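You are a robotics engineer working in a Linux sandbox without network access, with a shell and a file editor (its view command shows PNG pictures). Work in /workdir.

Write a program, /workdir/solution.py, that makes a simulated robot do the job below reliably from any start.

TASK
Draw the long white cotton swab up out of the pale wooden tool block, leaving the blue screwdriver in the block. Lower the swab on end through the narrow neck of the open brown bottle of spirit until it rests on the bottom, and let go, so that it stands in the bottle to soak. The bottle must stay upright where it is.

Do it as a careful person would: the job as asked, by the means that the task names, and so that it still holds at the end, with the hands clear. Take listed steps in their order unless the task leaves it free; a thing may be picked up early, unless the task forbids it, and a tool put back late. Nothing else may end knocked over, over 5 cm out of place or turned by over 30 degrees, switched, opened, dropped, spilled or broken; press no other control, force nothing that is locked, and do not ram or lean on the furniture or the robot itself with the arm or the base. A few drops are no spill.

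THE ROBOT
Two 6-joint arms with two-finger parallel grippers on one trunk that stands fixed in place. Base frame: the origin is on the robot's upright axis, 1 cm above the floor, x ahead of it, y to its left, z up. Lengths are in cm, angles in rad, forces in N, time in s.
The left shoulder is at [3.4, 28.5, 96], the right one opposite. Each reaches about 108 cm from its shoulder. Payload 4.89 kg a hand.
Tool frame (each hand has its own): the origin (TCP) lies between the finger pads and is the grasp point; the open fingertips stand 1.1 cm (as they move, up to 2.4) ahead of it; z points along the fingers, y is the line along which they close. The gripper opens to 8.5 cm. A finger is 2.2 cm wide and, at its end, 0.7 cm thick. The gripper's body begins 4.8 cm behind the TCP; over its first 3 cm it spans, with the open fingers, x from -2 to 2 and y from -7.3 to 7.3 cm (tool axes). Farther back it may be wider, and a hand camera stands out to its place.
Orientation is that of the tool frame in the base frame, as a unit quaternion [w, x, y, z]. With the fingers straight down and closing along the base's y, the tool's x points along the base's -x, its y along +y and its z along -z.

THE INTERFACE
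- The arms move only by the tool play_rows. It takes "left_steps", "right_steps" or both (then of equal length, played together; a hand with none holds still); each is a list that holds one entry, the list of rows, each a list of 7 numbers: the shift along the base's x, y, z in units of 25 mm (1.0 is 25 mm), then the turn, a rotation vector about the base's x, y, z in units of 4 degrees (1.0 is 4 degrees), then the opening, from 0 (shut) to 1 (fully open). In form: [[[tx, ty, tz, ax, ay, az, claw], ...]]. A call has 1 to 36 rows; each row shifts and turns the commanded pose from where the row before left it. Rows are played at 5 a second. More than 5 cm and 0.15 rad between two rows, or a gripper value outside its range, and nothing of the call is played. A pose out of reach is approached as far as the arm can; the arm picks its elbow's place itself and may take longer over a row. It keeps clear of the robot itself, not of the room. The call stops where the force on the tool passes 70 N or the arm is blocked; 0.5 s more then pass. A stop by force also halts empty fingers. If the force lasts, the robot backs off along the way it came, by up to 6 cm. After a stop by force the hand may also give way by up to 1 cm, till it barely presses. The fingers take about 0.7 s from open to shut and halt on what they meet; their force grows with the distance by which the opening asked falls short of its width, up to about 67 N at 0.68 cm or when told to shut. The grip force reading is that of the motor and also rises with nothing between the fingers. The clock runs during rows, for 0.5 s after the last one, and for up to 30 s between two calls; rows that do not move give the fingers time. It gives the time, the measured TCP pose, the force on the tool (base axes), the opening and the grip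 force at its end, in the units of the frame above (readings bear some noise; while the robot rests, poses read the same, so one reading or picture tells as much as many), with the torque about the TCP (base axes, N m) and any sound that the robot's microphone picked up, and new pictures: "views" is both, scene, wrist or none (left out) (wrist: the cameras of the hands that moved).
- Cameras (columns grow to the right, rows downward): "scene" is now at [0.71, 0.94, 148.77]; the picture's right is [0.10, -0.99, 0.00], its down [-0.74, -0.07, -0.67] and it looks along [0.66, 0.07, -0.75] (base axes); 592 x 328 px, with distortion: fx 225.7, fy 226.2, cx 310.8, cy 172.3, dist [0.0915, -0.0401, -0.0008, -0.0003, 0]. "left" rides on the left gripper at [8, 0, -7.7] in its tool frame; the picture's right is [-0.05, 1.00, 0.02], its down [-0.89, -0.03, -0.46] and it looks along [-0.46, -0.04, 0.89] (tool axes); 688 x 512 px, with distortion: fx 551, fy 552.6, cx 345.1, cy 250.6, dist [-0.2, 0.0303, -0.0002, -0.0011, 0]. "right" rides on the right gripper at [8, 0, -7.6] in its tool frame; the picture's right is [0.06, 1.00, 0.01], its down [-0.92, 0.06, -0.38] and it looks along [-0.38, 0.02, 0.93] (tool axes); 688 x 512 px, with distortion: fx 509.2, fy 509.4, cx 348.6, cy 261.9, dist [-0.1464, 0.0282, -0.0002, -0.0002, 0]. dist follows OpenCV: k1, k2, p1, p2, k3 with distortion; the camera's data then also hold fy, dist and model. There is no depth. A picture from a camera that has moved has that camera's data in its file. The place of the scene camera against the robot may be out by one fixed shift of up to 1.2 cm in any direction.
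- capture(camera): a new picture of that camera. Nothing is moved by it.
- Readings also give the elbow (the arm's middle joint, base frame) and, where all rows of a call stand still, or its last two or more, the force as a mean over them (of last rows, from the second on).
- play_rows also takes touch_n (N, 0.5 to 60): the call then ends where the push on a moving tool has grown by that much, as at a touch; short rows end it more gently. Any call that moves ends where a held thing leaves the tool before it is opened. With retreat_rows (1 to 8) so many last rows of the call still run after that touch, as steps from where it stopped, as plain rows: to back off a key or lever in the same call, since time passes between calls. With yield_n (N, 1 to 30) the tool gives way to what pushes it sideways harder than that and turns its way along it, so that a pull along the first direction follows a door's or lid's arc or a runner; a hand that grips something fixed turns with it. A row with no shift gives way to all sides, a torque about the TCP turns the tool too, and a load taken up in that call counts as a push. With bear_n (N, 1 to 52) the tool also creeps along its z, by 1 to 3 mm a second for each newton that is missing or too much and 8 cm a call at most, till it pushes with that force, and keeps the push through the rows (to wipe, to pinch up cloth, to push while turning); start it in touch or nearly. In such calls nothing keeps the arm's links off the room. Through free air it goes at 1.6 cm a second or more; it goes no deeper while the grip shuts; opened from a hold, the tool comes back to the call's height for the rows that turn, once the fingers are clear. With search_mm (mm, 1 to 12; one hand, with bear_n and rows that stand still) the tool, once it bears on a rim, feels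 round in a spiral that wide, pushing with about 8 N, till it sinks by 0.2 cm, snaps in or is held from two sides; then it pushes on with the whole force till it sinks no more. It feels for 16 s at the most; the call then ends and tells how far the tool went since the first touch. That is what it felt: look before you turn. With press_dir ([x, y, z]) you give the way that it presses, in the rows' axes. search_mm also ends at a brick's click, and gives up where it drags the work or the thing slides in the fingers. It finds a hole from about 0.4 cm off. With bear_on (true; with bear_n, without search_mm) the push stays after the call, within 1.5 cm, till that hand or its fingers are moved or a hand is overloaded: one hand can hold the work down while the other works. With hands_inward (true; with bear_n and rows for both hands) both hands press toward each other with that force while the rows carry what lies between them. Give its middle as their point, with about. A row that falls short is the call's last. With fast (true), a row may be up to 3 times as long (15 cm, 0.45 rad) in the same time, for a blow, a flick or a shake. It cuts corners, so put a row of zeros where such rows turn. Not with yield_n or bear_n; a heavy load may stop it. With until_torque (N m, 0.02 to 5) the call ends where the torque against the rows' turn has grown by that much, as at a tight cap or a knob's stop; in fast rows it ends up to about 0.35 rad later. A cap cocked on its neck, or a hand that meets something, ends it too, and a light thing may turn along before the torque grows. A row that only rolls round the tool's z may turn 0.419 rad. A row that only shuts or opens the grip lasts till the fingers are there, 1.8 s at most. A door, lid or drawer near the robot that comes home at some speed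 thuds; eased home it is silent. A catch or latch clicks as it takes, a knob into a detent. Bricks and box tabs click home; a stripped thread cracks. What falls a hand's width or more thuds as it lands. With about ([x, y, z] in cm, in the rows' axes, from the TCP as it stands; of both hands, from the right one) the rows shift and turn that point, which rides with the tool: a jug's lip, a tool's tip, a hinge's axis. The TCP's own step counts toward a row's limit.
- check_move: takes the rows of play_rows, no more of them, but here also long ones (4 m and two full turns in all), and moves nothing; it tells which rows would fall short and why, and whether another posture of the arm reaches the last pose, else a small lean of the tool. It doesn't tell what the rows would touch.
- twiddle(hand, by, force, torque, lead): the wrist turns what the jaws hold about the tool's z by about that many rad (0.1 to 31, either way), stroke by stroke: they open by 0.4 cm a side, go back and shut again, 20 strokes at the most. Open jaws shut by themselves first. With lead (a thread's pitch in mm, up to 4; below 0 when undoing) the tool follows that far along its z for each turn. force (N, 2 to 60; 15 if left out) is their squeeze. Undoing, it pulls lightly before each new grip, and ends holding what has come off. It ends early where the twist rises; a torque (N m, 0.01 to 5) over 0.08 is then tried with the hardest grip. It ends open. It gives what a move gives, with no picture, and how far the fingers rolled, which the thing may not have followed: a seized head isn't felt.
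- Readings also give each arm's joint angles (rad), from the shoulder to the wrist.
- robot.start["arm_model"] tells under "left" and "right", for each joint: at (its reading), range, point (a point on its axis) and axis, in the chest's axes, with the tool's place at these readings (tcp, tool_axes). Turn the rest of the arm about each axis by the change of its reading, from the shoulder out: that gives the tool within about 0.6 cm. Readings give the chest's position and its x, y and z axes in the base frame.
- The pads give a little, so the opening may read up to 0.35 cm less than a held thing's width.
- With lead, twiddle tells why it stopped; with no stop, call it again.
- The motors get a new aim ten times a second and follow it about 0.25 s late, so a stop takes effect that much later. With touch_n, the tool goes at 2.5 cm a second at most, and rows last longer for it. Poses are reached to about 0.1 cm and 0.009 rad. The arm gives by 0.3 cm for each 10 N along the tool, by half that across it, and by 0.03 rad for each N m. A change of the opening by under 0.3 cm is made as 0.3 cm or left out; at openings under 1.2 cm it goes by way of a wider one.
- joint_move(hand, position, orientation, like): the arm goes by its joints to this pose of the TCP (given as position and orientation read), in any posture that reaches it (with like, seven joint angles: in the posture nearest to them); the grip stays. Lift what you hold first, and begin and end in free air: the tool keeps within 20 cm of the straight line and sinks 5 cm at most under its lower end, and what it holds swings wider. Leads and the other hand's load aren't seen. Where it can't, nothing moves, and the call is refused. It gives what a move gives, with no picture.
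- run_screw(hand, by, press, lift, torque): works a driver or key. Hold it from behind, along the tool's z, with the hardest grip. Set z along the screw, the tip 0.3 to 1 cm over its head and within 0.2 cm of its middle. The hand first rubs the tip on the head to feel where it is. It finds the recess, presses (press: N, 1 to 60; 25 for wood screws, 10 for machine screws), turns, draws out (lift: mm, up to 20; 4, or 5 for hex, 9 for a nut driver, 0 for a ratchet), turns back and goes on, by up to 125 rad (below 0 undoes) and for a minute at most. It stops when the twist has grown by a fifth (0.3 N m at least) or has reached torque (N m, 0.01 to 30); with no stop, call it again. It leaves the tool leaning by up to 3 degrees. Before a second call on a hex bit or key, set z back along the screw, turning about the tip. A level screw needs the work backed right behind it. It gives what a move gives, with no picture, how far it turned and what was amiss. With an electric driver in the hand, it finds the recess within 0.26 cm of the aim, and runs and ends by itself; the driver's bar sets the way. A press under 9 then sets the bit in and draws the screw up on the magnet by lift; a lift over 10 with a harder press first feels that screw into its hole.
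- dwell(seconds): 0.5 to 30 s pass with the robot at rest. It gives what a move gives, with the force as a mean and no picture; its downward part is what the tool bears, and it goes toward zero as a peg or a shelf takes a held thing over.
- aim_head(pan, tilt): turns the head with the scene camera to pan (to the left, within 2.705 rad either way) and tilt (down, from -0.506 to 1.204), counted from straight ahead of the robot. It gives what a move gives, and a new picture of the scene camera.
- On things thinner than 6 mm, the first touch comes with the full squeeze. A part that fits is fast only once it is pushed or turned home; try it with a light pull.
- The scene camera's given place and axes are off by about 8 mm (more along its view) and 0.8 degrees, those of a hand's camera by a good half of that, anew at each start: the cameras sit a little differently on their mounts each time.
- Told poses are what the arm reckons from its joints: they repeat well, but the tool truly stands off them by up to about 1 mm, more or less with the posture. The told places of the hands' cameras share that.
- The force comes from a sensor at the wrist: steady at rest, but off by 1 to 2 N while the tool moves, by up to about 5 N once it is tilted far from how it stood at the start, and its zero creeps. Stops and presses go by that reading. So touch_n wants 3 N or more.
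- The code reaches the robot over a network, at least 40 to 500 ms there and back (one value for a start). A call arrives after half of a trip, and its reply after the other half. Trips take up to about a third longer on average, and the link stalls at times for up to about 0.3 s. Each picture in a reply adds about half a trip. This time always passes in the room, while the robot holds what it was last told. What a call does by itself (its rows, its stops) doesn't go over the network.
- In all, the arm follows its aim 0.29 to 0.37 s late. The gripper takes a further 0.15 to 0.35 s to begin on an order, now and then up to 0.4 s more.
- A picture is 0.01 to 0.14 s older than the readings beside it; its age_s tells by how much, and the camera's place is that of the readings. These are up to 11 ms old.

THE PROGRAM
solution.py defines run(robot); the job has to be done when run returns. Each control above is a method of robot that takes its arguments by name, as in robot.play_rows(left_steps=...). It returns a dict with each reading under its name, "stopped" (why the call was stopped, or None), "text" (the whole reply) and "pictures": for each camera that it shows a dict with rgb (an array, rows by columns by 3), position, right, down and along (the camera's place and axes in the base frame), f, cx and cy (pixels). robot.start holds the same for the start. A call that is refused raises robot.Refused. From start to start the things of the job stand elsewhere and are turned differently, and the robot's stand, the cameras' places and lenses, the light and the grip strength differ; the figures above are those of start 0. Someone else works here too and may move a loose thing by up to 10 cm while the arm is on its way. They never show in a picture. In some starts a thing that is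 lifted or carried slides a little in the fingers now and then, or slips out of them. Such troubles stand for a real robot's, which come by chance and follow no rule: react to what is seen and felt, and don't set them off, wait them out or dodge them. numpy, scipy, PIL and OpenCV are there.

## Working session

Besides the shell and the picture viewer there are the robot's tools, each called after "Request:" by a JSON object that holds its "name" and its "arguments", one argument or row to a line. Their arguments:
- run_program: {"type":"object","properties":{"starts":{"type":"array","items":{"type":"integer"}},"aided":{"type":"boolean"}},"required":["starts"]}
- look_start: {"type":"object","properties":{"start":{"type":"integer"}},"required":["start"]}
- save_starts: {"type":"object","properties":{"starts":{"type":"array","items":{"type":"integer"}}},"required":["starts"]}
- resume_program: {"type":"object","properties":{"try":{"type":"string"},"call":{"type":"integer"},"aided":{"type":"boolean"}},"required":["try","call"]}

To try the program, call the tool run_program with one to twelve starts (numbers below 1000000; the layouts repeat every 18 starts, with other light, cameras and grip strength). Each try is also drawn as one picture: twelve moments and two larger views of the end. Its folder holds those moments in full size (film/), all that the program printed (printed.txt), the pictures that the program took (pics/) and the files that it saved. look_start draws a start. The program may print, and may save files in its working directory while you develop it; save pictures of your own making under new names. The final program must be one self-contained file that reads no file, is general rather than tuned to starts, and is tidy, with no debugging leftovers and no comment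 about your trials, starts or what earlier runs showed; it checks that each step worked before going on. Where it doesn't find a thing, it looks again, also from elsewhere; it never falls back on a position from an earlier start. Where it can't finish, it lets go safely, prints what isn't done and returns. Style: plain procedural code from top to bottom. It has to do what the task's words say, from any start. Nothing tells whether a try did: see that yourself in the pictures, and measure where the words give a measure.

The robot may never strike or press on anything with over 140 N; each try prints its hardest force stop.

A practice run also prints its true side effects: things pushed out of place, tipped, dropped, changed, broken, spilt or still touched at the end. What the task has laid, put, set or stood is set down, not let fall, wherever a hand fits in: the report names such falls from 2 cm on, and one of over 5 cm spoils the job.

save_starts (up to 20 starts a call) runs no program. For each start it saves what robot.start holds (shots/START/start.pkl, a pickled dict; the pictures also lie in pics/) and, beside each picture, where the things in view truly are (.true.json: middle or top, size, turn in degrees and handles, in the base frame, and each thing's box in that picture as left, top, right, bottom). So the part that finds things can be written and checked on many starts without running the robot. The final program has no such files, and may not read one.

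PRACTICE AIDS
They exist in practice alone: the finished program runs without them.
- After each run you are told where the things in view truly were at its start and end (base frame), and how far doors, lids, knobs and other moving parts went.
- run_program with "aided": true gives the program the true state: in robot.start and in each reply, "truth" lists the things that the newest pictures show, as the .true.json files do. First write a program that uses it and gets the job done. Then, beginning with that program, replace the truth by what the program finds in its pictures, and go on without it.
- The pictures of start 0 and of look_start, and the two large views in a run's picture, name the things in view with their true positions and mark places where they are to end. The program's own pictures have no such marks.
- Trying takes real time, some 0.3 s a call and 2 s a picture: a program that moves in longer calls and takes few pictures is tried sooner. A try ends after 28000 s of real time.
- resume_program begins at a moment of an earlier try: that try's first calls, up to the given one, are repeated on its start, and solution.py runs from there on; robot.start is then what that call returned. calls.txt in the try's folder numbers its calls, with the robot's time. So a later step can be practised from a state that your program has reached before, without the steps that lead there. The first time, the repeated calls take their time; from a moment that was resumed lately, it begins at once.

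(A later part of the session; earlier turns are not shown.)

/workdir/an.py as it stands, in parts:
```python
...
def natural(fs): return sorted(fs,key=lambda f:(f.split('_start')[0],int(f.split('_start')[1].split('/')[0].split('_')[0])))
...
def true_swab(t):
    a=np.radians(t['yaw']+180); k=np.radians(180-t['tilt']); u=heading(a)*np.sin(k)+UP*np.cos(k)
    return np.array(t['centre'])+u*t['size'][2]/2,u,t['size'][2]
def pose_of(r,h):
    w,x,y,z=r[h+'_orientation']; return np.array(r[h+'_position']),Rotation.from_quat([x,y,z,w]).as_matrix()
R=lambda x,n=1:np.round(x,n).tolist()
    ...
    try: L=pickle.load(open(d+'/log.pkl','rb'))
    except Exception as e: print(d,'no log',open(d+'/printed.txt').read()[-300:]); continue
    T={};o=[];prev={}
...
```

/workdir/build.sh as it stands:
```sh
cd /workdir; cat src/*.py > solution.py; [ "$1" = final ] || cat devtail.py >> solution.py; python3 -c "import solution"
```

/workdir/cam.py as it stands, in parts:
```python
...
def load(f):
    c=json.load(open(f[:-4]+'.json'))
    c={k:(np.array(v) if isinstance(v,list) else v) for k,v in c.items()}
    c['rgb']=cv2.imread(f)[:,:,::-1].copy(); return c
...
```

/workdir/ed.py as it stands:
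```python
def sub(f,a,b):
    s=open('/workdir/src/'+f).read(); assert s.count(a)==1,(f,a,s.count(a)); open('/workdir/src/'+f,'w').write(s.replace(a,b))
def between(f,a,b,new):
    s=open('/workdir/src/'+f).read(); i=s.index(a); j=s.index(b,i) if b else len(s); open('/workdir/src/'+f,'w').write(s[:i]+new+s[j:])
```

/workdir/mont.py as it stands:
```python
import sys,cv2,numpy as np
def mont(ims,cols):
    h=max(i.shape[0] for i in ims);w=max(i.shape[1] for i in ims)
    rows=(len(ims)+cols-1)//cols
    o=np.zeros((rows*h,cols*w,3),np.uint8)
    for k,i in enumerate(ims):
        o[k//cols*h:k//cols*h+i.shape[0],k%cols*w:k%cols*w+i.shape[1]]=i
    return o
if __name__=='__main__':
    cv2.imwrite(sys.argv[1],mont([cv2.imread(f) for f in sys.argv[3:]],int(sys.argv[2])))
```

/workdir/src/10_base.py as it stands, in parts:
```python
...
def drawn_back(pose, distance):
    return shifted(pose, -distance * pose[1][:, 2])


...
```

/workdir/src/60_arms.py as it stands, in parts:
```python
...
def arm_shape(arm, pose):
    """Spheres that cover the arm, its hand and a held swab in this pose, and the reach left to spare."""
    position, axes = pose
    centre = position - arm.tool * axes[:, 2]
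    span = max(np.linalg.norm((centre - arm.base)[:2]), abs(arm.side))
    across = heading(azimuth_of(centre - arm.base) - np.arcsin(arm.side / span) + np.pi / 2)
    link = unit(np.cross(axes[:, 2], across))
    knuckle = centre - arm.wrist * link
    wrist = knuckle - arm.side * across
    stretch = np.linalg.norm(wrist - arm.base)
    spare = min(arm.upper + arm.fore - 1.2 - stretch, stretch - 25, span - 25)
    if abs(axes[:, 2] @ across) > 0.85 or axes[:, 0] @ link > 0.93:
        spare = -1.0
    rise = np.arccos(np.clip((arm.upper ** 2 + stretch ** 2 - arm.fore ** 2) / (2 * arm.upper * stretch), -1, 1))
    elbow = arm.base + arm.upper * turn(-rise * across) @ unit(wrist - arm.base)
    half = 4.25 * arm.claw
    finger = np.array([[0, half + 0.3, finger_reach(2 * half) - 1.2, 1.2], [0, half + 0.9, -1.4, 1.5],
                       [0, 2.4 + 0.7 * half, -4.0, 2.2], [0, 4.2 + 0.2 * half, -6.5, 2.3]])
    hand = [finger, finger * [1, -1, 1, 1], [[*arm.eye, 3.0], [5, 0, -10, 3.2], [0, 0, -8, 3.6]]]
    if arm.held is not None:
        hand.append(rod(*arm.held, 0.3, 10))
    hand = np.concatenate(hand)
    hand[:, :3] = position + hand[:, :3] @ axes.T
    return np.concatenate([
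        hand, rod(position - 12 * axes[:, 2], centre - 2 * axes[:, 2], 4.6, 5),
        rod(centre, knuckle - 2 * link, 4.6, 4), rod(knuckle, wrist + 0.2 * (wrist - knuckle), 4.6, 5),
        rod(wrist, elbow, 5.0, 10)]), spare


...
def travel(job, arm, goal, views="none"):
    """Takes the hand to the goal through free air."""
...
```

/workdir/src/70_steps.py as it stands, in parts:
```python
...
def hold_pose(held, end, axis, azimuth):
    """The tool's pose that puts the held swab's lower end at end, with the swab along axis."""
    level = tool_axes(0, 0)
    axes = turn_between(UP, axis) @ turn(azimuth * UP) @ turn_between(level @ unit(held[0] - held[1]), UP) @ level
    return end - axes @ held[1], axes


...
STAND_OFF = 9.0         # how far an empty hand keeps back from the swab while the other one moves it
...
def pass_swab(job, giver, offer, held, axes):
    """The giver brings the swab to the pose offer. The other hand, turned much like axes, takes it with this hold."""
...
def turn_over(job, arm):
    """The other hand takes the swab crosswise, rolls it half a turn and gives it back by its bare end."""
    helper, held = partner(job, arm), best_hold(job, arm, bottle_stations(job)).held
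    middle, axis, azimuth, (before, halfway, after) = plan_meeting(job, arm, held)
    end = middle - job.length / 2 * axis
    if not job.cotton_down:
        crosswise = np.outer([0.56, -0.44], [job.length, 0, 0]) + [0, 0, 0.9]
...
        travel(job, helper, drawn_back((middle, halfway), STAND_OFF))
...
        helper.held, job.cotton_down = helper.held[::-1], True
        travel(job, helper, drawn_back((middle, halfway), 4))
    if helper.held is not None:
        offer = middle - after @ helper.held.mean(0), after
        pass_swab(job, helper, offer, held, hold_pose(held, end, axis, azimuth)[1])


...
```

```bash
cd /workdir && python3 - <<'EOF'
from ed import *
sub('70_steps.py','''        travel(job, helper, drawn_back((middle, halfway), STAND_OFF))
        pass_swab(job, arm, hold_pose(arm.held, end, axis, azimuth), crosswise, before)
''','''        offer = hold_pose(arm.held, end, axis, azimuth)
        travel(job, arm, drawn_back(offer, STAND_OFF))
        travel(job, helper, drawn_back((middle, halfway), STAND_OFF))
        pass_swab(job, arm, offer, crosswise, before)
''')
EOF
time python3 t13.py all | awk '{print}' | cut -c1-130; sh build.sh
```

```text
0 36 right ok tilts 45 20 calls 17 gaps [3.4, 3.9] min 3.0 spare 6.4 carry 112 at [62.0, -2.0, 41.0] cpu 0.7
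0 108 right ok tilts 45 20 calls 17 gaps [3.0, 3.8] min 2.7 spare 6.7 carry 112 at [62.0, -2.0, 41.0] cpu 0.6
0 126 right ok tilts 45 20 calls 17 gaps [3.6, 3.9] min 3.2 spare 6.4 carry 112 at [62.0, -2.0, 41.0] cpu 0.7
1 37 right ok tilts 40 20 calls 17 gaps [3.0, 3.2] min 3.0 spare 6.3 carry 110 at [62.0, -3.0, 41.0] cpu 0.7
1 109 right ok tilts 40 20 calls 17 gaps [3.2, 3.4] min 3.0 spare 6.3 carry 109 at [62.0, -4.0, 41.0] cpu 0.7
1 127 right ok tilts 40 20 calls 17 gaps [2.8, 3.3] min 2.8 spare 6.2 carry 110 at [62.0, -3.0, 41.0] cpu 0.6
2 110 right ok tilts 25 20 calls 15 gaps [2.7, 3.2] min 2.7 spare 7.7 carry 79 at [62.0, -2.0, 41.0] cpu 0.6
2 128 right ok tilts 25 20 calls 15 gaps [3.4, 3.3] min 3.2 spare 7.8 carry 79 at [62.0, -2.0, 41.0] cpu 0.6
3 111 left there is no free way for the right hand tilts 30 30 calls 3 gaps [] min 7.0 spare 5.9 carry 39 at [62.0, -11.0, 41.0] c
3 129 left there is no free way for the right hand tilts 30 30 calls 3 gaps [] min 7.0 spare 5.9 carry 39 at [62.0, -11.0, 41.0] c
4 112 right ok tilts 40 45 calls 17 gaps [3.2, 4.0] min 3.1 spare 3.1 carry 145 at [62.0, -4.0, 41.0] cpu 1.4
5 113 right ok tilts 40 25 calls 15 gaps [3.3, 3.5] min 3.2 spare 2.6 carry 111 at [63.0, 2.0, 41.0] cpu 1.2
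6 114 left ok tilts 30 30 calls 15 gaps [3.3, 3.9] min 2.9 spare 10.1 carry 89 at [63.0, -5.0, 41.0] cpu 1.2
7 25 left ok tilts 45 20 calls 17 gaps [3.0, 3.9] min 2.7 spare 5.7 carry 101 at [62.0, -0.0, 41.0] cpu 0.7
7 115 left ok tilts 45 25 calls 17 gaps [3.5, 4.0] min 3.3 spare 5.8 carry 101 at [62.0, -0.0, 41.0] cpu 0.7
8 116 right ok tilts 20 20 calls 15 gaps [3.9, 4.0] min 3.5 spare 2.1 carry 141 at [62.0, -14.0, 41.0] cpu 0.6
9 27 right ok tilts 35 20 calls 17 gaps [2.8, 3.4] min 2.7 spare 3.2 carry 114 at [62.0, -3.0, 41.0] cpu 0.7
9 117 right ok tilts 35 20 calls 17 gaps [2.8, 3.3] min 2.8 spare 3.2 carry 100 at [62.0, -3.0, 41.0] cpu 0.6
10 28 right ok tilts 40 30 calls 17 gaps [2.7, 3.1] min 2.7 spare 7.8 carry 105 at [62.0, 0.0, 41.0] cpu 0.6
10 118 right ok tilts 40 25 calls 17 gaps [2.4, 3.0] min 2.4 spare 7.4 carry 105 at [62.0, 0.0, 41.0] cpu 0.6
11 29 left ok tilts 20 20 calls 18 gaps [3.2, 3.3] min 3.2 spare 4.6 carry 87 at [62.0, -1.0, 41.0] cpu 0.7
11 101 left ok tilts 20 20 calls 17 gaps [2.8, 3.2] min 2.8 spare 4.5 carry 87 at [62.0, -1.0, 41.0] cpu 0.6
11 119 left ok tilts 20 20 calls 18 gaps [3.2, 3.4] min 3.1 spare 4.9 carry 87 at [62.0, -1.0, 41.0] cpu 0.7
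12 30 right ok tilts 20 25 calls 16 gaps [2.9, 3.8] min 2.7 spare 1.7 carry 101 at [62.0, -14.0, 41.0] cpu 0.6
12 102 right ok tilts 20 30 calls 16 gaps [3.5, 3.7] min 3.3 spare 2.3 carry 96 at [62.0, -14.0, 41.0] cpu 0.5
12 120 right ok tilts 20 25 calls 16 gaps [3.2, 3.6] min 3.1 spare 1.9 carry 99 at [62.0, -14.0, 41.0] cpu 0.6
13 31 right ok tilts 35 20 calls 17 gaps [2.6, 3.4] min 2.6 spare 5.9 carry 104 at [62.0, -12.0, 41.0] cpu 0.6
13 103 right ok tilts 50 20 calls 17 gaps [3.0, 3.5] min 2.9 spare 3.7 carry 112 at [62.0, 0.0, 41.0] cpu 0.9
13 121 right ok tilts 40 20 calls 17 gaps [3.2, 3.4] min 3.0 spare 3.7 carry 112 at [62.0, 0.0, 41.0] cpu 0.6
14 32 right ok tilts 40 20 calls 18 gaps [3.6, 4.1] min 3.1 spare 1.9 carry 120 at [62.0, -4.0, 41.0] cpu 0.6
14 104 right ok tilts 40 20 calls 17 gaps [3.7, 4.2] min 3.3 spare 2.4 carry 141 at [63.0, 5.0, 41.0] cpu 1.3
14 122 right ok tilts 45 20 calls 17 gaps [3.0, 4.1] min 2.9 spare 1.7 carry 140 at [63.0, 5.0, 41.0] cpu 1.3
15 33 right ok tilts 30 20 calls 15 gaps [3.1, 3.3] min 2.8 spare 10.6 carry 82 at [62.0, -5.0, 41.0] cpu 0.6
15 105 right ok tilts 30 20 calls 17 gaps [3.0, 3.4] min 3.0 spare 10.4 carry 91 at [62.0, -5.0, 41.0] cpu 0.6
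15 123 right ok tilts 30 20 calls 15 gaps [2.9, 3.3] min 2.9 spare 10.5 carry 82 at [62.0, -5.0, 41.0] cpu 0.6
16 34 left ok tilts 30 45 calls 15 gaps [3.5, 3.6] min 3.3 spare 5.7 carry 97 at [63.0, -8.0, 41.0] cpu 1.1
16 106 left ok tilts 30 45 calls 15 gaps [3.5, 3.7] min 3.0 spare 5.7 carry 97 at [63.0, -8.0, 41.0] cpu 1.2
16 124 left ok tilts 30 45 calls 15 gaps [3.8, 3.6] min 3.4 spare 5.6 carry 98 at [63.0, -9.0, 41.0] cpu 1.1
17 35 left ok tilts 25 30 calls 15 gaps [2.9, 3.1] min 2.9 spare 3.9 carry 103 at [61.0, 9.0, 41.0] cpu 0.6
17 107 left ok tilts 30 30 calls 15 gaps [2.9, 3.0] min 2.7 spare 3.1 carry 102 at [62.0, 6.0, 41.0] cpu 0.5
17 125 left ok tilts 30 30 calls 15 gaps [3.0, 3.1] min 2.9 spare 3.4 carry 103 at [62.0, 6.0, 41.0] cpu 0.5
real	0m52.870s
user	0m52.495s
sys	0m0.484s
```

```bash
cd /workdir && python3 - <<'EOF'
from ed import *
sub('60_arms.py','''    spare = min(arm.upper + arm.fore - 1.2 - stretch, stretch - 25, span - 25)
    if abs(axes[:, 2] @ across) > 0.85 or axes[:, 0] @ link > 0.93:
        spare = -1.0
''','''    spare = min(arm.upper + arm.fore - 1.2 - stretch, stretch - 25, span - 25,
                80 * (0.85 - abs(axes[:, 2] @ across)), 200 * (0.97 - axes[:, 0] @ link))
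''')
EOF
python3 t13.py all | cut -c1-130 | grep -v " ok "; sh build.sh
```

```text
(no output)
```

Request:
{"name": "run_program", "arguments": {
  "starts": [36,111],
  "aided": true
}}

```text
start 36: the program ran to its end; ended at 173 s after 56 calls; force stops 0; side effects: none; picture: runs/018_start36/film.png
truly, at the start (base frame, cm): cotton swab middle [90.5, 4.5, 85.4], turned 126.0 degrees; spirit bottle top [84.0, -14.1, 77.5], turned -106.0 degrees; yellow polishing cloth middle [66.9, 43.0, 77.2], its own corners [[52.9, 43.4, 77.2], [66.1, 29.3, 77.2], [80.3, 42.5, 77.2], [67.1, 56.6, 77.2]], 100% lying open; toothbrush middle [86.5, 13.9, 78.0], turned 60.0 degrees; felt polishing block middle [85.8, 40.2, 78.3], turned -48.0 degrees; spirit bottle middle [84.0, -14.1, 83.6], turned -106.0 degrees
truly, at the end (base frame, cm): cotton swab middle [84.3, -13.7, 85.2], turned 105.0 degrees; spirit bottle top [84.0, -14.1, 77.5], turned -106.0 degrees
The swab stands in the bottle.

start 111: the program ran to its end; ended at 171 s after 57 calls; force stops 0; side effects: none; picture: runs/018_start111/film.png
truly, at the start (base frame, cm): cotton swab middle [84.4, 9.5, 90.6], turned 122.0 degrees; spirit bottle top [79.9, -6.5, 82.4], turned -17.0 degrees; yellow polishing cloth middle [57.9, 47.2, 82.1], its own corners [[43.3, 46.6, 82.1], [58.0, 32.9, 82.1], [71.8, 47.6, 82.1], [57.1, 61.3, 82.1]], 100% lying open; toothbrush middle [81.9, 25.8, 82.9], turned 71.0 degrees; spirit bottle middle [79.9, -6.5, 88.8], turned -17.0 degrees; felt polishing block middle [78.1, 45.5, 83.3], turned -53.0 degrees; small screwdriver middle [92.7, 15.7, 89.0], turned -38.0 degrees; wooden tool block middle [88.3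, 13.0, 84.1], turned -58.0 degrees
truly, at the end (base frame, cm): cotton swab middle [79.6, -6.3, 90.4], turned 0.0 degrees; spirit bottle top [79.9, -6.5, 82.4], turned -17.0 degrees
The swab stands in the bottle.
```

```bash
cd /workdir && sed -n '/take_swab/,$p' runs/018_start36/notes.txt | cut -c1-260; sed -n '/take_swab/,$p' runs/018_start111/notes.txt | cut -c1-260
```

```text
[17] take_swab -> None ((left, None, 8.53, (-0.40, -0.60, -1.10)), (right, [[-0.77, 0.0, 0.98], [10.34, 0.0, 12.09]], 0.43, (-0.40, 2.00, 0.40)))
[17] plan_meeting -> ([61.97, -1.82, 118.02], [-0.33, -0.31, 0.89], 0.76, ([[-0.33, -0.65, 0.69], [-0.31, -0.61, -0.73], [0.89, -0.45, 0.0]], [[-0.65, 0.33, 0.69], [-0.61, 0.31, -0.73], [-0.45, -0.89, 0.0]], [[0.33, 0.65, 0.69], [0.31, 0.61, -0.73], [-0.89, 0.
[23] stick_line -> {view=view:left clarity=0.55 end=[64.51, 0.6, 111.63]} 
[23] stick_line -> {view=view:right clarity=0.86 end=None} 
[23] measure_hold -> True [[-0.89, -0.01, 0.91], [9.96, -0.1, 12.15]][84.03, -14.06, 90.11]
[26] close_on_swab -> None ((left, None, 0.19, (-0.90, 1.00, -2.50)), (right, [[-0.89, -0.01, 0.91], [9.96, -0.1, 12.15]], 0.43, (-0.40, 2.90, 0.10)))
[28] pass_swab -> None ((left, [[8.8, -0.0, 0.9], [-6.82, -0.0, 0.9]], 0.19, (-1.00, 0.20, -3.40)), (right, None, 3.41, (0.20, 3.10, 0.90)))
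[35] stick_line -> {view=view:left clarity=0.78 end=None} 
[35] stick_line -> {view=view:right clarity=0.44 end=[64.59, 0.65, 110.82]} 
[35] measure_hold -> True [[-6.81, -0.0, 0.59], [8.8, -0.03, 0.93]][84.03, -14.06, 90.11]
[38] close_on_swab -> None ((left, [[-6.81, -0.0, 0.59], [8.8, -0.03, 0.93]], 0.19, (-0.80, 0.30, -3.40)), (right, None, 0.25, (-0.20, 2.60, 1.50)))
[40] pass_swab -> None ((left, None, 3.41, (-0.60, 0.30, -3.30)), (right, [[-0.56, -0.0, 0.84], [4.79, -0.0, 15.51]], 0.25, (-0.20, 2.10, 0.40)))
[45] mouth_near -> [83.94, -13.99, 90.03] 
[45] mouth_near -> [83.99, -14.17, 90.16] 
[45] stick_line -> {view=view:left clarity=0.65 end=[83.98, -13.98, 92.52]} 
[45] stick_line -> {view=view:right clarity=0.84 end=[83.97, -14.09, 92.82]} 
[45] measure_hold -> True [[-0.53, 0.02, 0.83], [4.7, -0.08, 15.55]][84.02, -14.12, 90.05]
[45] off_centre -> 0.09 
[45] centre_over_mouth -> True 
[48] mouth_near -> [83.94, -14.02, 90.02] 
[48] mouth_near -> [83.94, -14.13, 90.26] 
[48] stick_line -> {view=view:left clarity=0.85 end=None} 
[48] stick_line -> {view=view:right clarity=0.70 end=None} 
[48] measure_hold -> True [[-0.46, 0.01, 0.8], [4.63, -0.0, 15.57]][84.05, -14.08, 90.06]
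[48] off_centre -> 0.01 
[48] enter_neck -> True 
[50] t=155.1 STOP [(8.53, [0.2, 0.2, 1.3]), (0.25, [0.3, 1.1, 0.8])] ["stopped in row 21 (right hand): the force on the tool changed by as much as was asked; the commanded pose now lies on the row's li"]
[51] t=157.0 STOP [(8.53, [0.0, 0.4, 1.3]), (0.25, [0.2, 1.1, 0.8])] ["stopped in row 5 (right hand): the force on the tool changed by as much as was asked; the commanded pose now lies on the row's lin"]
[51] lower_to_bottom -> None 
[53] let_go -> None 
[54] mouth_near -> [83.95, -14.05, 89.99] 
[54] stick_line -> {view=view:left clarity=0.66 end=None} 
[54] stands_in_bottle -> True 
[56] cpu 10
[17] take_swab -> None ((left, [[-0.65, 0.0, 0.88], [7.48, 0.0, 14.97]], 0.40, (0.00, -0.20, -0.10)), (right, None, 8.53, (1.00, 0.30, -0.40)))
[17] plan_meeting -> ([62.0, 0.44, 123.07], [-0.32, 0.31, 0.89], -0.78, ([[-0.32, 0.64, 0.7], [0.31, -0.63, 0.71], [0.89, 0.45, 0.0]], [[-0.64, -0.32, 0.7], [0.63, 0.31, 0.71], [-0.45, 0.89, 0.0]], [[0.32, -0.64, 0.7], [-0.31, 0.63, 0.71], [-0.89, -0.45, 0.0]]
[23] stick_line -> {view=view:left clarity=0.83 end=None} 
[23] stick_line -> {view=view:right clarity=0.68 end=[64.62, -2.13, 115.99]} 
[23] measure_hold -> True [[-0.67, 0.0, 0.83], [7.29, -0.03, 14.97]][79.9, -6.49, 95.53]
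[26] close_on_swab -> None ((left, [[-0.67, 0.0, 0.83], [7.29, -0.03, 14.97]], 0.40, (-0.20, -1.00, 0.60)), (right, None, 0.19, (-0.30, -3.10, -2.50)))
[28] pass_swab -> None ((left, None, 3.41, (0.00, -1.60, 0.10)), (right, [[9.11, -0.0, 0.9], [-7.12, -0.0, 0.9]], 0.19, (-0.70, -2.60, -2.90)))
[35] stick_line -> {view=view:left clarity=0.60 end=None} 
[35] stick_line -> {view=view:right clarity=0.76 end=None} 
[35] measure_hold -> True [[-7.1, 0.05, 0.42], [9.12, -0.12, 0.8]][79.9, -6.49, 95.53]
[38] close_on_swab -> None ((left, None, 0.25, (-0.70, -2.00, 1.00)), (right, [[-7.1, 0.05, 0.42], [9.12, -0.12, 0.8]], 0.19, (0.60, -1.60, -2.50)))
[40] pass_swab -> None ((left, [[-0.69, 0.0, 0.91], [8.61, 0.0, 14.2]], 0.25, (0.20, -1.60, 0.70)), (right, None, 3.41, (-0.70, -2.00, -2.30)))
[46] mouth_near -> None 
[46] mouth_near -> [79.78, -6.56, 95.5] 
[46] stick_line -> {view=view:left clarity=0.79 end=None} 
[46] stick_line -> {view=view:right clarity=0.73 end=[79.97, -6.53, 98.89]} 
[46] measure_hold -> True [[-0.58, 0.04, 0.83], [8.47, -0.13, 14.3]][79.88, -6.5, 95.5]
[46] off_centre -> 0.25 
[46] centre_over_mouth -> True 
[49] mouth_near -> [79.76, -6.37, 95.73] 
[49] mouth_near -> [79.81, -6.52, 95.47] 
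[49] stick_line -> {view=view:left clarity=0.65 end=None} 
[49] stick_line -> {view=view:right clarity=0.70 end=None} 
[49] measure_hold -> True [[-0.64, 0.01, 0.87], [8.46, -0.04, 14.31]][79.9, -6.48, 95.51]
[49] off_centre -> 0.06 
[49] enter_neck -> True 
[51] t=153.8 STOP [(0.25, [0.0, -0.3, 1.0]), (8.53, [0.2, -0.1, -0.1])] ["stopped in row 18 (left hand): the force on the tool changed by as much as was asked; the commanded pose now lies on the row's lin"]
[52] t=155.4 STOP [(0.25, [0.1, -0.7, 0.9]), (8.53, [0.5, 0.0, -0.1])] ["stopped in row 4 (left hand): the force on the tool changed by as much as was asked; the commanded pose now lies on the row's line"]
[52] lower_to_bottom -> None 
[54] let_go -> None 
[55] mouth_near -> [79.8, -6.55, 95.49] 
[55] stick_line -> {view=view:right clarity=0.77 end=None} 
[55] stands_in_bottle -> True 
[57] cpu 10
```

View /workdir/runs/018_start36/film.png

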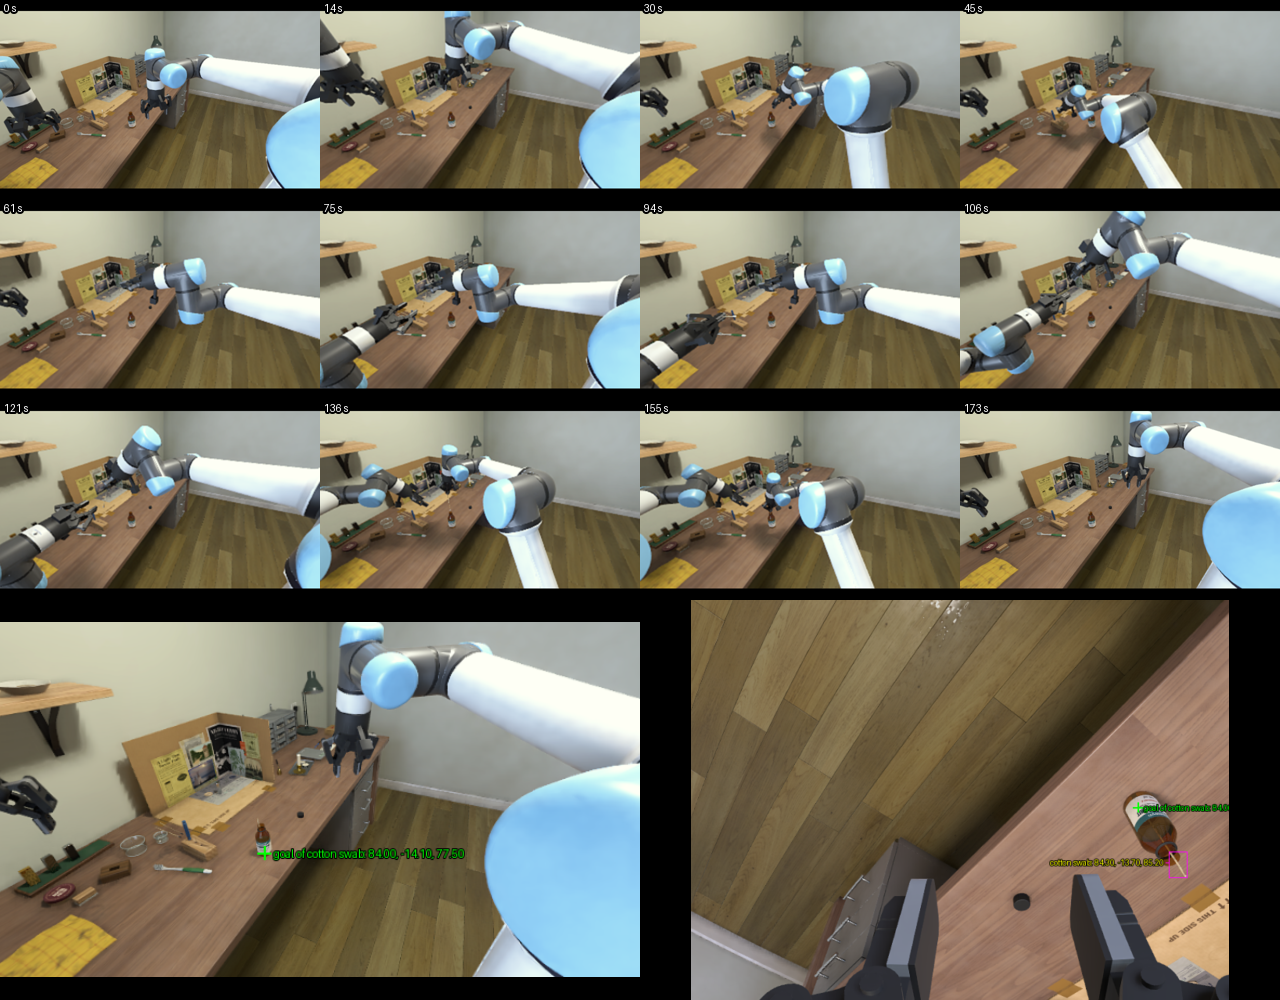

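```bash
cd /workdir && cat > ho.py <<'EOF'
# true place of the swab in the holder's frame at each picture
import sys,glob,pickle,numpy as np
from an import *
for d in natural(glob.glob(f'runs/{sys.argv[1]}*')):
    L=pickle.load(open(d+'/log.pkl','rb')); print(d)
    for i,r in enumerate(L):
        s=[t for t in r.get('truth',[]) if t['name']=='cotton swab' and 'centre' in t] if r.get('pics') else []
        hs=[h for h in('left','right') if 0.03<r[h+'_opening']<0.8]
        if s and hs:
            top,u,l=true_swab(s[0]); p,A=pose_of(r,hs[0])
            est=[R(e[3][0][1],2) for e in r.get('ev',[]) if e[0]=='measure_hold']
            print(' ',i,r['in'][-1:],hs[0],'cotton',R((top-p)@A,2),'bare',R((top-l*u-p)@A,2),'tilt',s[0]['tilt'],'est',est)
EOF
python3 ho.py 018; ls runs/018_start36/pics; cat m2.py
```

```text
runs/018_start36
  21 ['pass_swab'] right cotton [-2.02, -3.51, 4.73] bare [11.3, 3.46, 8.5] tilt 153 est []
  23 ['pass_swab'] right cotton [-2.03, -3.49, 4.68] bare [11.29, 3.48, 8.44] tilt 153 est [[[-0.89, -0.01, 0.91], [9.96, -0.1, 12.15]]]
  33 ['pass_swab'] left cotton [2.56, 2.96, 7.84] bare [-0.92, -2.85, -6.1] tilt 64 est []
  35 ['pass_swab'] left cotton [6.85, -3.44, 4.12] bare [-5.23, 3.35, -2.83] tilt 27 est [[[-6.81, -0.0, 0.59], [8.8, -0.03, 0.93]]]
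  43 [] right cotton [4.76, -0.07, 15.26] bare [-0.65, 0.2, 0.73] tilt 1 est []
  45 ['centre_over_mouth'] right cotton [4.65, -0.16, 15.3] bare [-0.65, 0.19, 0.74] tilt 1 est [[[-0.53, 0.02, 0.83], [4.7, -0.08, 15.55]]]
  48 ['enter_neck'] right cotton [4.6, -0.19, 15.27] bare [-0.67, 0.16, 0.7] tilt 1 est [[[-0.46, 0.01, 0.8], [4.63, -0.0, 15.57]]]
runs/018_start111
  21 ['pass_swab'] left cotton [-4.23, -2.18, 6.23] bare [10.86, 2.25, 9.64] tilt 154 est []
  23 ['pass_swab'] left cotton [-4.21, -2.23, 6.25] bare [10.9, 2.17, 9.63] tilt 154 est [[[-0.67, 0.0, 0.83], [7.29, -0.03, 14.97]]]
  33 ['pass_swab'] right cotton [6.5, -1.16, -4.92] bare [-4.68, 1.17, 6.43] tilt 64 est []
  35 ['pass_swab'] right cotton [6.03, 5.87, -1.61] bare [-4.1, -5.89, 2.68] tilt 27 est [[[-7.1, 0.05, 0.42], [9.12, -0.12, 0.8]]]
  44 [] left cotton [8.62, -0.11, 14.11] bare [-0.83, -0.07, 1.08] tilt 1 est []
  46 ['centre_over_mouth'] left cotton [8.53, -0.11, 14.16] bare [-0.89, 0.06, 1.1] tilt 1 est [[[-0.58, 0.04, 0.83], [8.47, -0.13, 14.3]]]
  49 ['enter_neck'] left cotton [8.29, -0.04, 14.34] bare [-0.68, 0.03, 0.98] tilt 0 est [[[-0.64, 0.01, 0.87], [8.46, -0.04, 14.31]]]
000_left.json
000_left.png
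000_right.json
000_right.png
000_scene.json
000_scene.png
002_left.json
002_left.png
002_right.json
002_right.png
003_right.json
003_right.png
005_left.json
005_left.png
006_left.json
006_left.png
006_right.json
006_right.png
007_left.json
007_left.png
007_right.json
007_right.png
011_right.json
011_right.png
012_right.json
012_right.png
014_right.json
014_right.png
015_right.json
015_right.png
017_right.json
017_right.png
018_right.json
018_right.png
030_left.json
030_left.png
032_left.json
032_left.png
032_right.json
032_right.png
047_right.json
047_right.png
050_left.json
050_left.png
050_right.json
050_right.png
061_left.json
061_left.png
063_left.json
063_left.png
063_right.json
063_right.png
067_left.json
067_left.png
067_right.json
067_right.png
075_left.json
075_left.png
import sys,cv2,glob
from mont import mont
out,cols,sc=sys.argv[1],int(sys.argv[2]),float(sys.argv[3])
ims=[]
for f in sys.argv[4:]:
    i=cv2.resize(cv2.imread(f),None,fx=sc,fy=sc,interpolation=cv2.INTER_AREA)
    if 'scene' not in f and 'film' not in f: i=i[::-1,::-1].copy()
    cv2.putText(i,f.replace('runs/','').replace('/pics','')[:-4],(3,12),0,.4,(0,255,0),1); ims.append(i)
cv2.imwrite(out,mont(ims,cols))
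```

```bash
cd /workdir && P=runs/018_start36/pics; python3 m2.py tmp/a.png 3 0.62 $P/030_left.png $P/032_left.png $P/032_right.png $P/047_right.png $P/050_right.png $P/050_left.png; cat runs/018_start36/calls.txt | cut -c1-110 | sed -n 17,45p
```

```text
17 54.7 s play_rows
18 60.9 s play_rows
19 64.9 s play_rows
20 69.1 s play_rows
21 70.6 s play_rows
22 73.1 s play_rows
23 74.7 s play_rows
24 77.4 s play_rows
25 80.3 s play_rows
26 82.7 s play_rows
27 84.8 s play_rows
28 87.3 s play_rows
29 90.2 s play_rows
30 93.6 s play_rows
31 96.9 s play_rows
32 99.1 s play_rows
33 100.6 s play_rows
34 106.1 s play_rows
35 107.7 s play_rows
36 110.2 s play_rows
37 113.3 s play_rows
38 115.7 s play_rows
39 117.8 s play_rows
40 120.5 s play_rows
41 125.0 s play_rows
42 128.4 s play_rows
43 129.9 s play_rows
44 131.8 s play_rows
45 133.3 s play_rows
```

View /workdir/tmp/a.png

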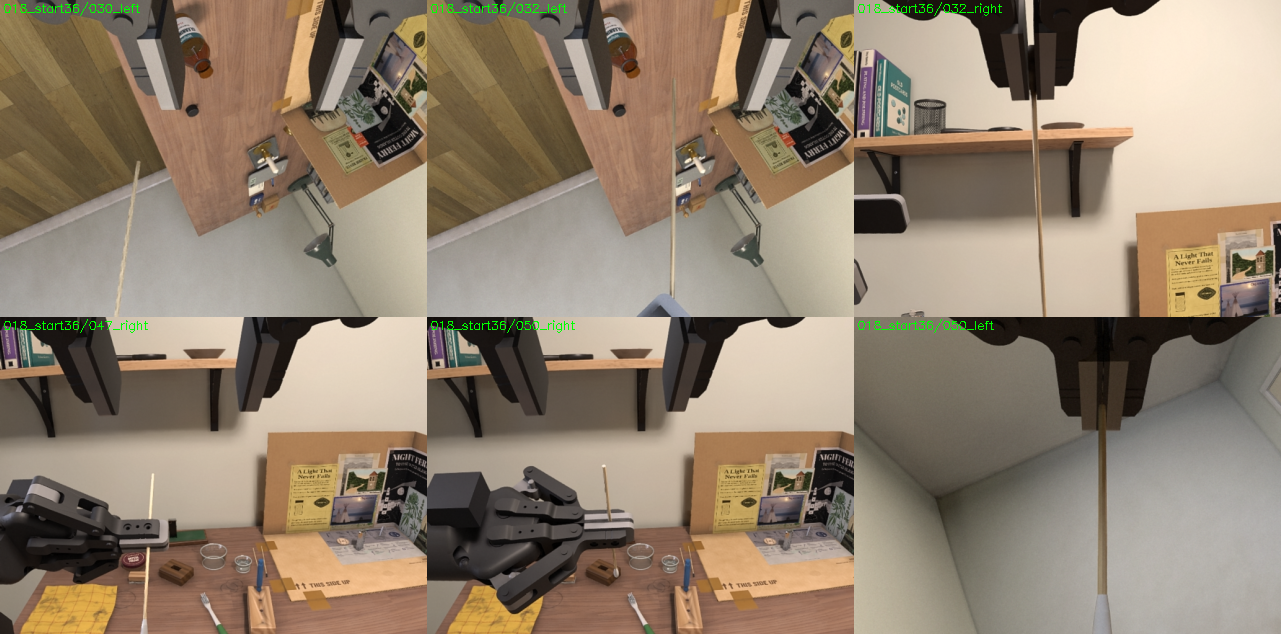

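Request:
{"name": "run_program", "arguments": {
  "starts": [106,107,116,110,25,33,112,117,120,122],
  "aided": true
}}

```text
start 106: the program ran to its end; ended at 164 s after 57 calls; force stops 0; side effects: none; picture: runs/019_start106/film.png
truly, at the start (base frame, cm): cotton swab middle [90.7, 21.9, 86.5], turned 135.0 degrees; spirit bottle top [92.5, -8.0, 78.6], turned -149.0 degrees; toothbrush middle [86.9, 36.6, 79.1], turned 51.0 degrees; yellow polishing cloth middle [62.7, 56.5, 78.3], its own corners [[48.7, 54.8, 78.3], [63.9, 42.8, 78.3], [76.0, 58.0, 78.3], [60.8, 69.9, 78.3]], 100% lying open; small screwdriver middle [97.2, 29.5, 84.9], turned -25.0 degrees; wooden tool block middle [93.7, 26.0, 80.2], turned -45.0 degrees; felt polishing block middle [82.5, 56.7, 79.5], turned -33.0 degrees; spirit bottle middle [92.5, -8.0, 84.7], turned -149.0 degrees
truly, at the end (base frame, cm): cotton swab middle [92.2, -8.0, 86.3], turned 2.0 degrees; spirit bottle top [92.5, -8.0, 78.6], turned -149.0 degrees
The swab stands in the bottle.

start 107: the program ran to its end; ended at 166 s after 56 calls; force stops 0; side effects: none; picture: runs/019_start107/film.png
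truly, at the start (base frame, cm): spirit bottle top [98.4, 12.1, 70.8], turned 13.0 degrees; book middle [68.3, 25.4, 80.8], turned -83.0 degrees; yellow polishing cloth middle [67.2, 54.3, 70.5], its own corners [[54.6, 52.7, 70.5], [68.4, 41.9, 70.5], [79.3, 55.7, 70.5], [65.5, 66.5, 70.5]], 100% lying open; felt polishing block middle [83.7, 54.8, 71.7], turned -44.0 degrees; fuel can spout middle [78.0, 76.9, 81.2], turned to -0.0 degrees (shut 0.0, open 90.0)
truly, at the end (base frame, cm): cotton swab middle [98.6, 12.5, 77.8], turned -4.0 degrees; spirit bottle top [98.4, 12.1, 70.8], turned 13.0 degrees; book middle [68.3, 25.4, 80.8], turned -83.0 degrees; magnifying glass middle [92.3, 64.5, 121.1], turned -26.0 degrees
truly, parts that move: fuel can spout turns from 0 (shut) to 90 (open) degrees: -0 at the start, -0 to -0 on the way, -0 at the end; chrome diamond lighter snuffer lid turns from 0 (shut) to 95 (open) degrees: -0 at the start, -0 to -0 on the way, -0 at the end; chrome diamond lighter roller turns from 0 (shut) to 360 (open) degrees: 0 at the start, 0 to 0 on the way, 0 at the end
The swab stands in the bottle.

start 116: the program ran to its end; ended at 180 s after 59 calls; force stops 0; side effects: none; picture: runs/019_start116/film.png
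truly, at the start (base frame, cm): book middle [53.4, -60.3, 89.9], turned -4.0 degrees; wooden tool block middle [74.9, -51.9, 81.7], turned -68.0 degrees; small screwdriver middle [79.6, -50.0, 86.5], turned -48.0 degrees; yellow polishing cloth middle [76.5, -7.8, 79.7], its own corners [[65.6, 1.6, 79.7], [67.0, -18.1, 79.7], [86.8, -16.7, 79.7], [85.3, 2.9, 79.7]], 100% lying open
truly, at the end (base frame, cm): cotton swab middle [66.2, -94.4, 87.9], turned -19.0 degrees; spirit bottle top [65.8, -94.0, 80.0], turned 132.0 degrees; book middle [53.4, -60.3, 89.9], turned -4.0 degrees
truly, parts that move: chrome diamond lighter snuffer lid turns from 0 (shut) to 95 (open) degrees: -0 at the start, -0 to -0 on the way, -0 at the end; chrome diamond lighter roller turns from 0 (shut) to 360 (open) degrees: 0 at the start, 0 to 0 on the way, 0 at the end
The swab stands in the bottle.

start 110: the program ran to its end; ended at 156 s after 56 calls; force stops 0; side effects: none; picture: runs/019_start110/film.png
truly, at the start (base frame, cm): cotton swab middle [88.5, -0.5, 79.3], turned 131.0 degrees; spirit bottle top [74.8, -4.8, 72.1], turned -31.0 degrees; yellow polishing cloth middle [69.0, 36.1, 71.8], its own corners [[56.2, 37.4, 71.8], [67.3, 23.6, 71.8], [81.2, 34.6, 71.8], [70.2, 48.5, 71.8]], 100% lying open; book middle [84.7, -21.6, 81.3], turned -171.0 degrees; spirit bottle middle [74.8, -4.8, 77.7], turned -31.0 degrees; felt polishing block middle [85.7, 32.2, 72.9], turned -71.0 degrees; toothbrush middle [83.7, 12.8, 72.4], turned 2.0 degrees; polish tin lid middle [89.7, 39.9, 73.3], turned -13.0 degrees; metal polish tin middle [89.7, 39.9, 72.5], turned -13.0 degrees; brass barley lighter snuffer lid middle [96.0, 46.7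, 78.7], turned to -0.0 degrees (shut 0.0, open 95.0)
truly, at the end (base frame, cm): cotton swab middle [74.9, -4.4, 79.2], turned -12.0 degrees; spirit bottle top [74.8, -4.8, 72.1], turned -31.0 degrees
truly, parts that move: brass barley lighter snuffer lid turns from 0 (shut) to 95 (open) degrees: -0 at the start, -0 to -0 on the way, -0 at the end; chrome diamond lighter snuffer lid turns from 0 (shut) to 95 (open) degrees: -0 at the start, -0 to -0 on the way, -0 at the end
The swab stands in the bottle.

start 25: the program ran to its end; ended at 159 s after 56 calls; force stops 0; side effects: none; picture: runs/019_start25/film.png
truly, at the start (base frame, cm): cotton swab middle [90.3, 1.6, 87.8], turned 141.0 degrees; spirit bottle top [76.4, -1.5, 79.8], turned -115.0 degrees; book middle [92.4, -15.9, 91.9], turned -45.0 degrees; pen pot middle [70.2, 21.4, 84.5], turned -177.0 degrees; spirit bottle middle [76.4, -1.5, 86.0], turned -115.0 degrees; yellow polishing cloth middle [66.4, 42.3, 79.4], its own corners [[52.1, 43.0, 79.5], [65.3, 28.3, 79.4], [80.1, 41.5, 79.5], [66.9, 56.2, 79.4]], 100% lying open; toothbrush middle [83.9, 15.7, 80.2], turned 42.0 degrees
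truly, at the end (base frame, cm): cotton swab middle [76.9, -1.5, 87.7], turned -19.0 degrees; spirit bottle top [76.4, -1.5, 79.8], turned -115.0 degrees; pen pot middle [70.2, 21.4, 84.5], turned -177.0 degrees
The swab stands in the bottle.

start 33: the program ran to its end; ended at 182 s after 58 calls; force stops 0; side effects: none; picture: runs/019_start33/film.png
truly, at the start (base frame, cm): cotton swab middle [85.8, 2.4, 78.4], turned 119.0 degrees; spirit bottle top [75.8, -17.5, 71.2], turned 94.0 degrees; yellow polishing cloth middle [66.8, 37.9, 70.9], its own corners [[54.0, 39.2, 70.9], [65.2, 25.4, 70.9], [79.1, 36.6, 70.9], [67.9, 50.4, 70.9]], 100% lying open; pen pot middle [80.1, 21.4, 75.6], turned 33.0 degrees; spirit bottle middle [75.8, -17.5, 76.8], turned 94.0 degrees; felt polishing block middle [83.4, 34.4, 72.1], turned 2.0 degrees; toothbrush middle [85.0, 14.6, 71.6], turned 35.0 degrees; polish tin lid middle [88.7, 40.3, 72.4], turned -54.0 degrees; metal polish tin middle [88.7, 40.3, 71.6], turned -54.0 degrees; filling cradle middle [92.9, 29.3, 72.1], turned -51.0 degrees; spirit bottle cap middle [92.3, -34.0, 71.6], turned -20.0 degrees; book middle [97.4, -18.7, 81.8], turned 36.0 degrees; small screwdriver middle [93.4, 7.5, 77.0], turned -41.0 degrees; magnifying glass middle [94.1, 42.5, 122.3], turned -39.0 degrees; brass barley lighter snuffer lid middle [94.7, 49.2, 77.8], turned to -0.0 degrees (shut 0.0, open 95.0); wooden tool block middle [89.4, 5.3, 72.7], turned -61.0 degrees
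truly, at the end (base frame, cm): cotton swab middle [75.6, -17.8, 78.3], turned 115.0 degrees; spirit bottle top [75.8, -17.5, 71.2], turned 94.0 degrees; magnifying glass middle [94.1, 42.5, 122.3], turned -39.0 degrees
truly, parts that move: brass barley lighter snuffer lid turns from 0 (shut) to 95 (open) degrees: -0 at the start, -0 to -0 on the way, -0 at the end
The swab stands in the bottle.

start 112: the program ran to its end; ended at 190 s after 58 calls; force stops 0; side effects: none; picture: runs/019_start112/film.png
truly, at the start (base frame, cm): cotton swab middle [91.0, 0.5, 89.0], turned 153.0 degrees; spirit bottle top [96.5, -21.8, 80.8], turned 4.0 degrees; book middle [74.6, -10.1, 91.0], turned -162.0 degrees; yellow polishing cloth middle [68.5, 42.9, 80.4], its own corners [[53.9, 44.3, 80.5], [66.6, 28.7, 80.4], [82.3, 41.4, 80.5], [69.7, 57.0, 80.4]], 100% lying open; toothbrush middle [86.8, 17.0, 81.3], turned 5.0 degrees
truly, at the end (base frame, cm): cotton swab middle [96.3, -21.8, 88.8], turned 105.0 degrees; spirit bottle top [96.5, -21.8, 80.8], turned 4.0 degrees
The swab stands in the bottle.

start 117: the program ran to its end; ended at 172 s after 58 calls; force stops 0; side effects: none; picture: runs/019_start117/film.png
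truly, at the start (base frame, cm): cotton swab middle [87.2, 7.3, 79.9], turned 126.0 degrees; spirit bottle top [82.8, -17.8, 72.6], turned -105.0 degrees; book middle [73.1, -2.0, 82.7], turned 35.0 degrees; spirit bottle middle [82.8, -17.8, 78.3], turned -105.0 degrees; yellow polishing cloth middle [66.7, 43.1, 72.3], its own corners [[53.6, 43.4, 72.3], [66.0, 30.3, 72.3], [79.2, 42.7, 72.3], [66.8, 55.8, 72.3]], 100% lying open; toothbrush middle [84.6, 18.4, 73.0], turned 22.0 degrees
truly, at the end (base frame, cm): cotton swab middle [82.5, -18.0, 79.8], turned 73.0 degrees; spirit bottle top [82.8, -17.8, 72.6], turned -105.0 degrees
The swab stands in the bottle.

start 120: the program ran to its end; ended at 176 s after 56 calls; force stops 0; side effects: none; picture: runs/019_start120/film.png
truly, at the start (base frame, cm): cotton swab middle [87.3, 1.5, 85.8], turned 147.0 degrees; spirit bottle top [93.4, -14.1, 78.0], turned -38.0 degrees; book middle [74.4, -10.1, 87.5], turned 112.0 degrees; yellow polishing cloth middle [65.3, 41.6, 77.6], its own corners [[51.4, 43.0, 77.7], [63.5, 28.0, 77.7], [78.5, 40.1, 77.7], [66.5, 55.0, 77.7]], 100% lying open; felt polishing block middle [83.6, 37.3, 78.9], turned -10.0 degrees; toothbrush middle [86.3, 16.6, 78.4], turned 20.0 degrees; small screwdriver middle [92.0, 10.2, 84.3], turned -13.0 degrees; polish tin lid middle [89.1, 43.9, 79.4], turned -49.0 degrees; wooden tool block middle [89.3, 6.1, 79.6], turned -33.0 degrees; metal polish tin middle [89.1, 43.9, 78.5], turned -49.0 degrees; filling cradle middle [95.5, 34.3, 79.0], turned -63.0 degrees; magnifying glass middle [94.8, 46.5, 133.3], turned -39.0 degrees
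truly, at the end (base frame, cm): cotton swab middle [93.6, -13.7, 85.7], turned 59.0 degrees; spirit bottle top [93.4, -14.1, 78.0], turned -38.0 degrees
truly, parts that move: chrome diamond lighter snuffer lid turns from 0 (shut) to 95 (open) degrees: -0 at the start, -0 to -0 on the way, -0 at the end; chrome diamond lighter roller turns from 0 (shut) to 360 (open) degrees: 0 at the start, 0 to 0 on the way, 0 at the end
The swab stands in the bottle.

start 122: the program ran to its end; ended at 171 s after 56 calls; force stops 0; side effects: none; picture: runs/019_start122/film.png
truly, at the start (base frame, cm): cotton swab middle [88.0, 6.6, 90.6], turned 128.0 degrees; spirit bottle top [85.3, -29.1, 82.4], turned 114.0 degrees; yellow polishing cloth middle [65.9, 47.2, 82.0], its own corners [[51.3, 48.1, 82.1], [64.5, 32.9, 82.0], [79.8, 46.1, 82.1], [66.6, 61.3, 82.0]], 100% lying open; spirit bottle middle [85.3, -29.1, 88.7], turned 114.0 degrees; toothbrush middle [87.0, 18.8, 82.8], turned 13.0 degrees
truly, at the end (base frame, cm): cotton swab middle [84.9, -29.2, 90.4], turned 97.0 degrees; spirit bottle top [85.3, -29.1, 82.4], turned 114.0 degrees
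The swab stands in the bottle.
```

```bash
cd /workdir && cat > ho.py <<'EOF'
# true middle of the swab in the holder's frame at each picture, against the hold at the grip; clarities
import sys,glob,pickle,re,numpy as np
from an import *
for d in natural(sum((glob.glob(f'runs/{a}*') for a in sys.argv[1:]),[])):
    L=pickle.load(open(d+'/log.pkl','rb')); N=open(d+'/notes.txt').read().split('\n'); o=[]
    for i,r in enumerate(L):
        s=[t for t in r.get('truth',[]) if t['name']=='cotton swab' and 'centre' in t] if r.get('pics') else []
        hs=[h for h in('left','right') if 0.03<r[h+'_opening']<0.8]
        est=[e[3][0][1] for e in r.get('ev',[]) if e[0]=='measure_hold']
        if hs and est:
            cl=[re.search(r'clarity=(\S+)',l)[1][1:] for l in N if l.startswith(f'[{i}] stick_line')]
            p,A=pose_of(r,hs[0]); e=est[0]
            o.append(f"{'/'.join(cl)} {R(e[0])}"+(f"d{R((np.array(s[0]['centre'])-p)@A-e.mean(0))}" if s else ''))
    last=[re.search(r'clarity=(\S+)',l)[1] for l in N if 'stick_line' in l][-1]
    print(d[5:].replace('_start',':'),' | '.join(o).replace(', ',' ').replace('0.','.'),last,open(d+'/printed.txt').read().replace('The swab stands in the bottle.','').strip().replace('\n',' / ')[-300:])
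EOF
python3 ho.py 018 019
```

```text
018:36 .55/.86 [-.9 -.0 .9]d[.1 .1 .0] | .78/.44 [-6.8 -.0 .6]d[-.2 -.0 -.1] | .65/.84 [-.5 .0 .8]d[-.1 .0 -.2] | .85/.70 [-.5 .0 .8]d[-.1 -.0 -.2] 0.66 
018:111 .83/.68 [-.7 .0 .8]d[.0 -.0 .0] | .60/.76 [-7.1 .1 .4]d[-.0 .0 -.1] | .79/.73 [-.6 .0 .8]d[-.1 .0 .1] | .65/.70 [-.6 .0 .9]d[-.1 .0 .1] 0.77 
019:25 .88/.75 [-.7 -.1 1.0]d[.0 -.1 -.1] | .69/.84 [-7.0 .0 .8]d[.1 -.1 -.0] | .00/.86 [-.6 -.0 .8]d[.1 -.0 .2] | .00/.98 [-.6 .0 .9]d[.0 -.1 .2] 1.00 
019:33 .45/.76 [-.5 -.0 .7]d[-.0 -.0 .2] | .66/.54 [-6.3 .0 .3]d[-.2 .0 -.1] | .55/.70 [-.4 -.0 .8]d[-.2 .0 -.3] | .80/.34 [-.4 .0 .8]d[-.0 .0 -.3] 0.91 
019:106 .55/.64 [.1 .0 .5]d[-.1 .1 -.2] | .42/.76 [-6.8 .0 .9]d[.1 -.1 .2] | .93/.56 [-.8 .0 1.0]d[-.0 .1 .2] | .95/.62 [-.8 .0 1.0]d[.0 .1 .1] | .85/.67 [-.7 .0 .9]d[-.0 .1 .1] 0.85 
019:107 .84/.55 [-.2 .0 .7]d[-.0 -.1 .0] | .61/.53 [-6.0 .1 .8]d[.0 -.1 -.1] | .99/.70 [-.6 -.0 .8]d[-.0 -.1 .1] | .97/.68 [-.5 .0 .8]d[.0 -.1 .1] 0.80 
019:110 .73/.66 [-.7 -.0 .9]d[-.0 .0 .0] | .57/.55 [-6.3 -.1 .3]d[-.0 .0 -.2] | .98/.77 [-.5 .0 .8]d[.0 -.0 .0] | .99/.69 [-.4 -.0 .8]d[.0 .0 .1] 0.79 
019:112 .71/.84 [-.8 -.0 .8]d[.1 -.1 .0] | .86/.52 [-7.2 -.1 .9]d[.1 -.0 .1] | .46/.68 [-.8 -.0 1.0]d[-.0 -.2 .1] | .64/.72 [-.8 -.1 1.0]d[.1 -.1 .1] 0.74 
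019:116 .91/.84 [.3 -.0 .6]d[.2 .1 -.1] | .62/.58 [-6.9 .0 .3]d[.1 .0 -.3] | .80/.99 [-.5 -.0 .8]d[.1 .1 .1] | .80/.98 [-.4 .0 .8]d[.0 .1 .0] 0.94 
019:117 .74/.83 [-.4 .0 .7]d[-.0 .0 .1] | .65/.50 [-6.3 -.0 .6]d[-.2 .0 -.2] | .78/.77 [-.5 -.0 .8]d[-.1 -.0 -.0] | .82/.66 [-.6 -.0 .9]d[.0 .0 -.0] 0.88 
019:120 .78/.82 [-.6 .0 1.0]d[-.1 -.1 -.1] | .71/.64 [-6.9 .0 .9]d[.1 .0 .0] | .84/.78 [-.5 -.0 .8]d[.0 -.1 .2] | .99/.85 [-.4 .0 .8]d[-.0 -.0 .2] 0.99 
019:122 .80/.92 [-.9 .0 1.1]d[.1 -.1 .0] | .83/.58 [-7.2 -.1 .4]d[-.1 .0 -.1] | .81/.90 [-.6 .0 .9]d[-.0 -.1 -.0] | .90/.88 [-.6 .1 .8]d[-.1 -.1 -.0] 0.99 
```

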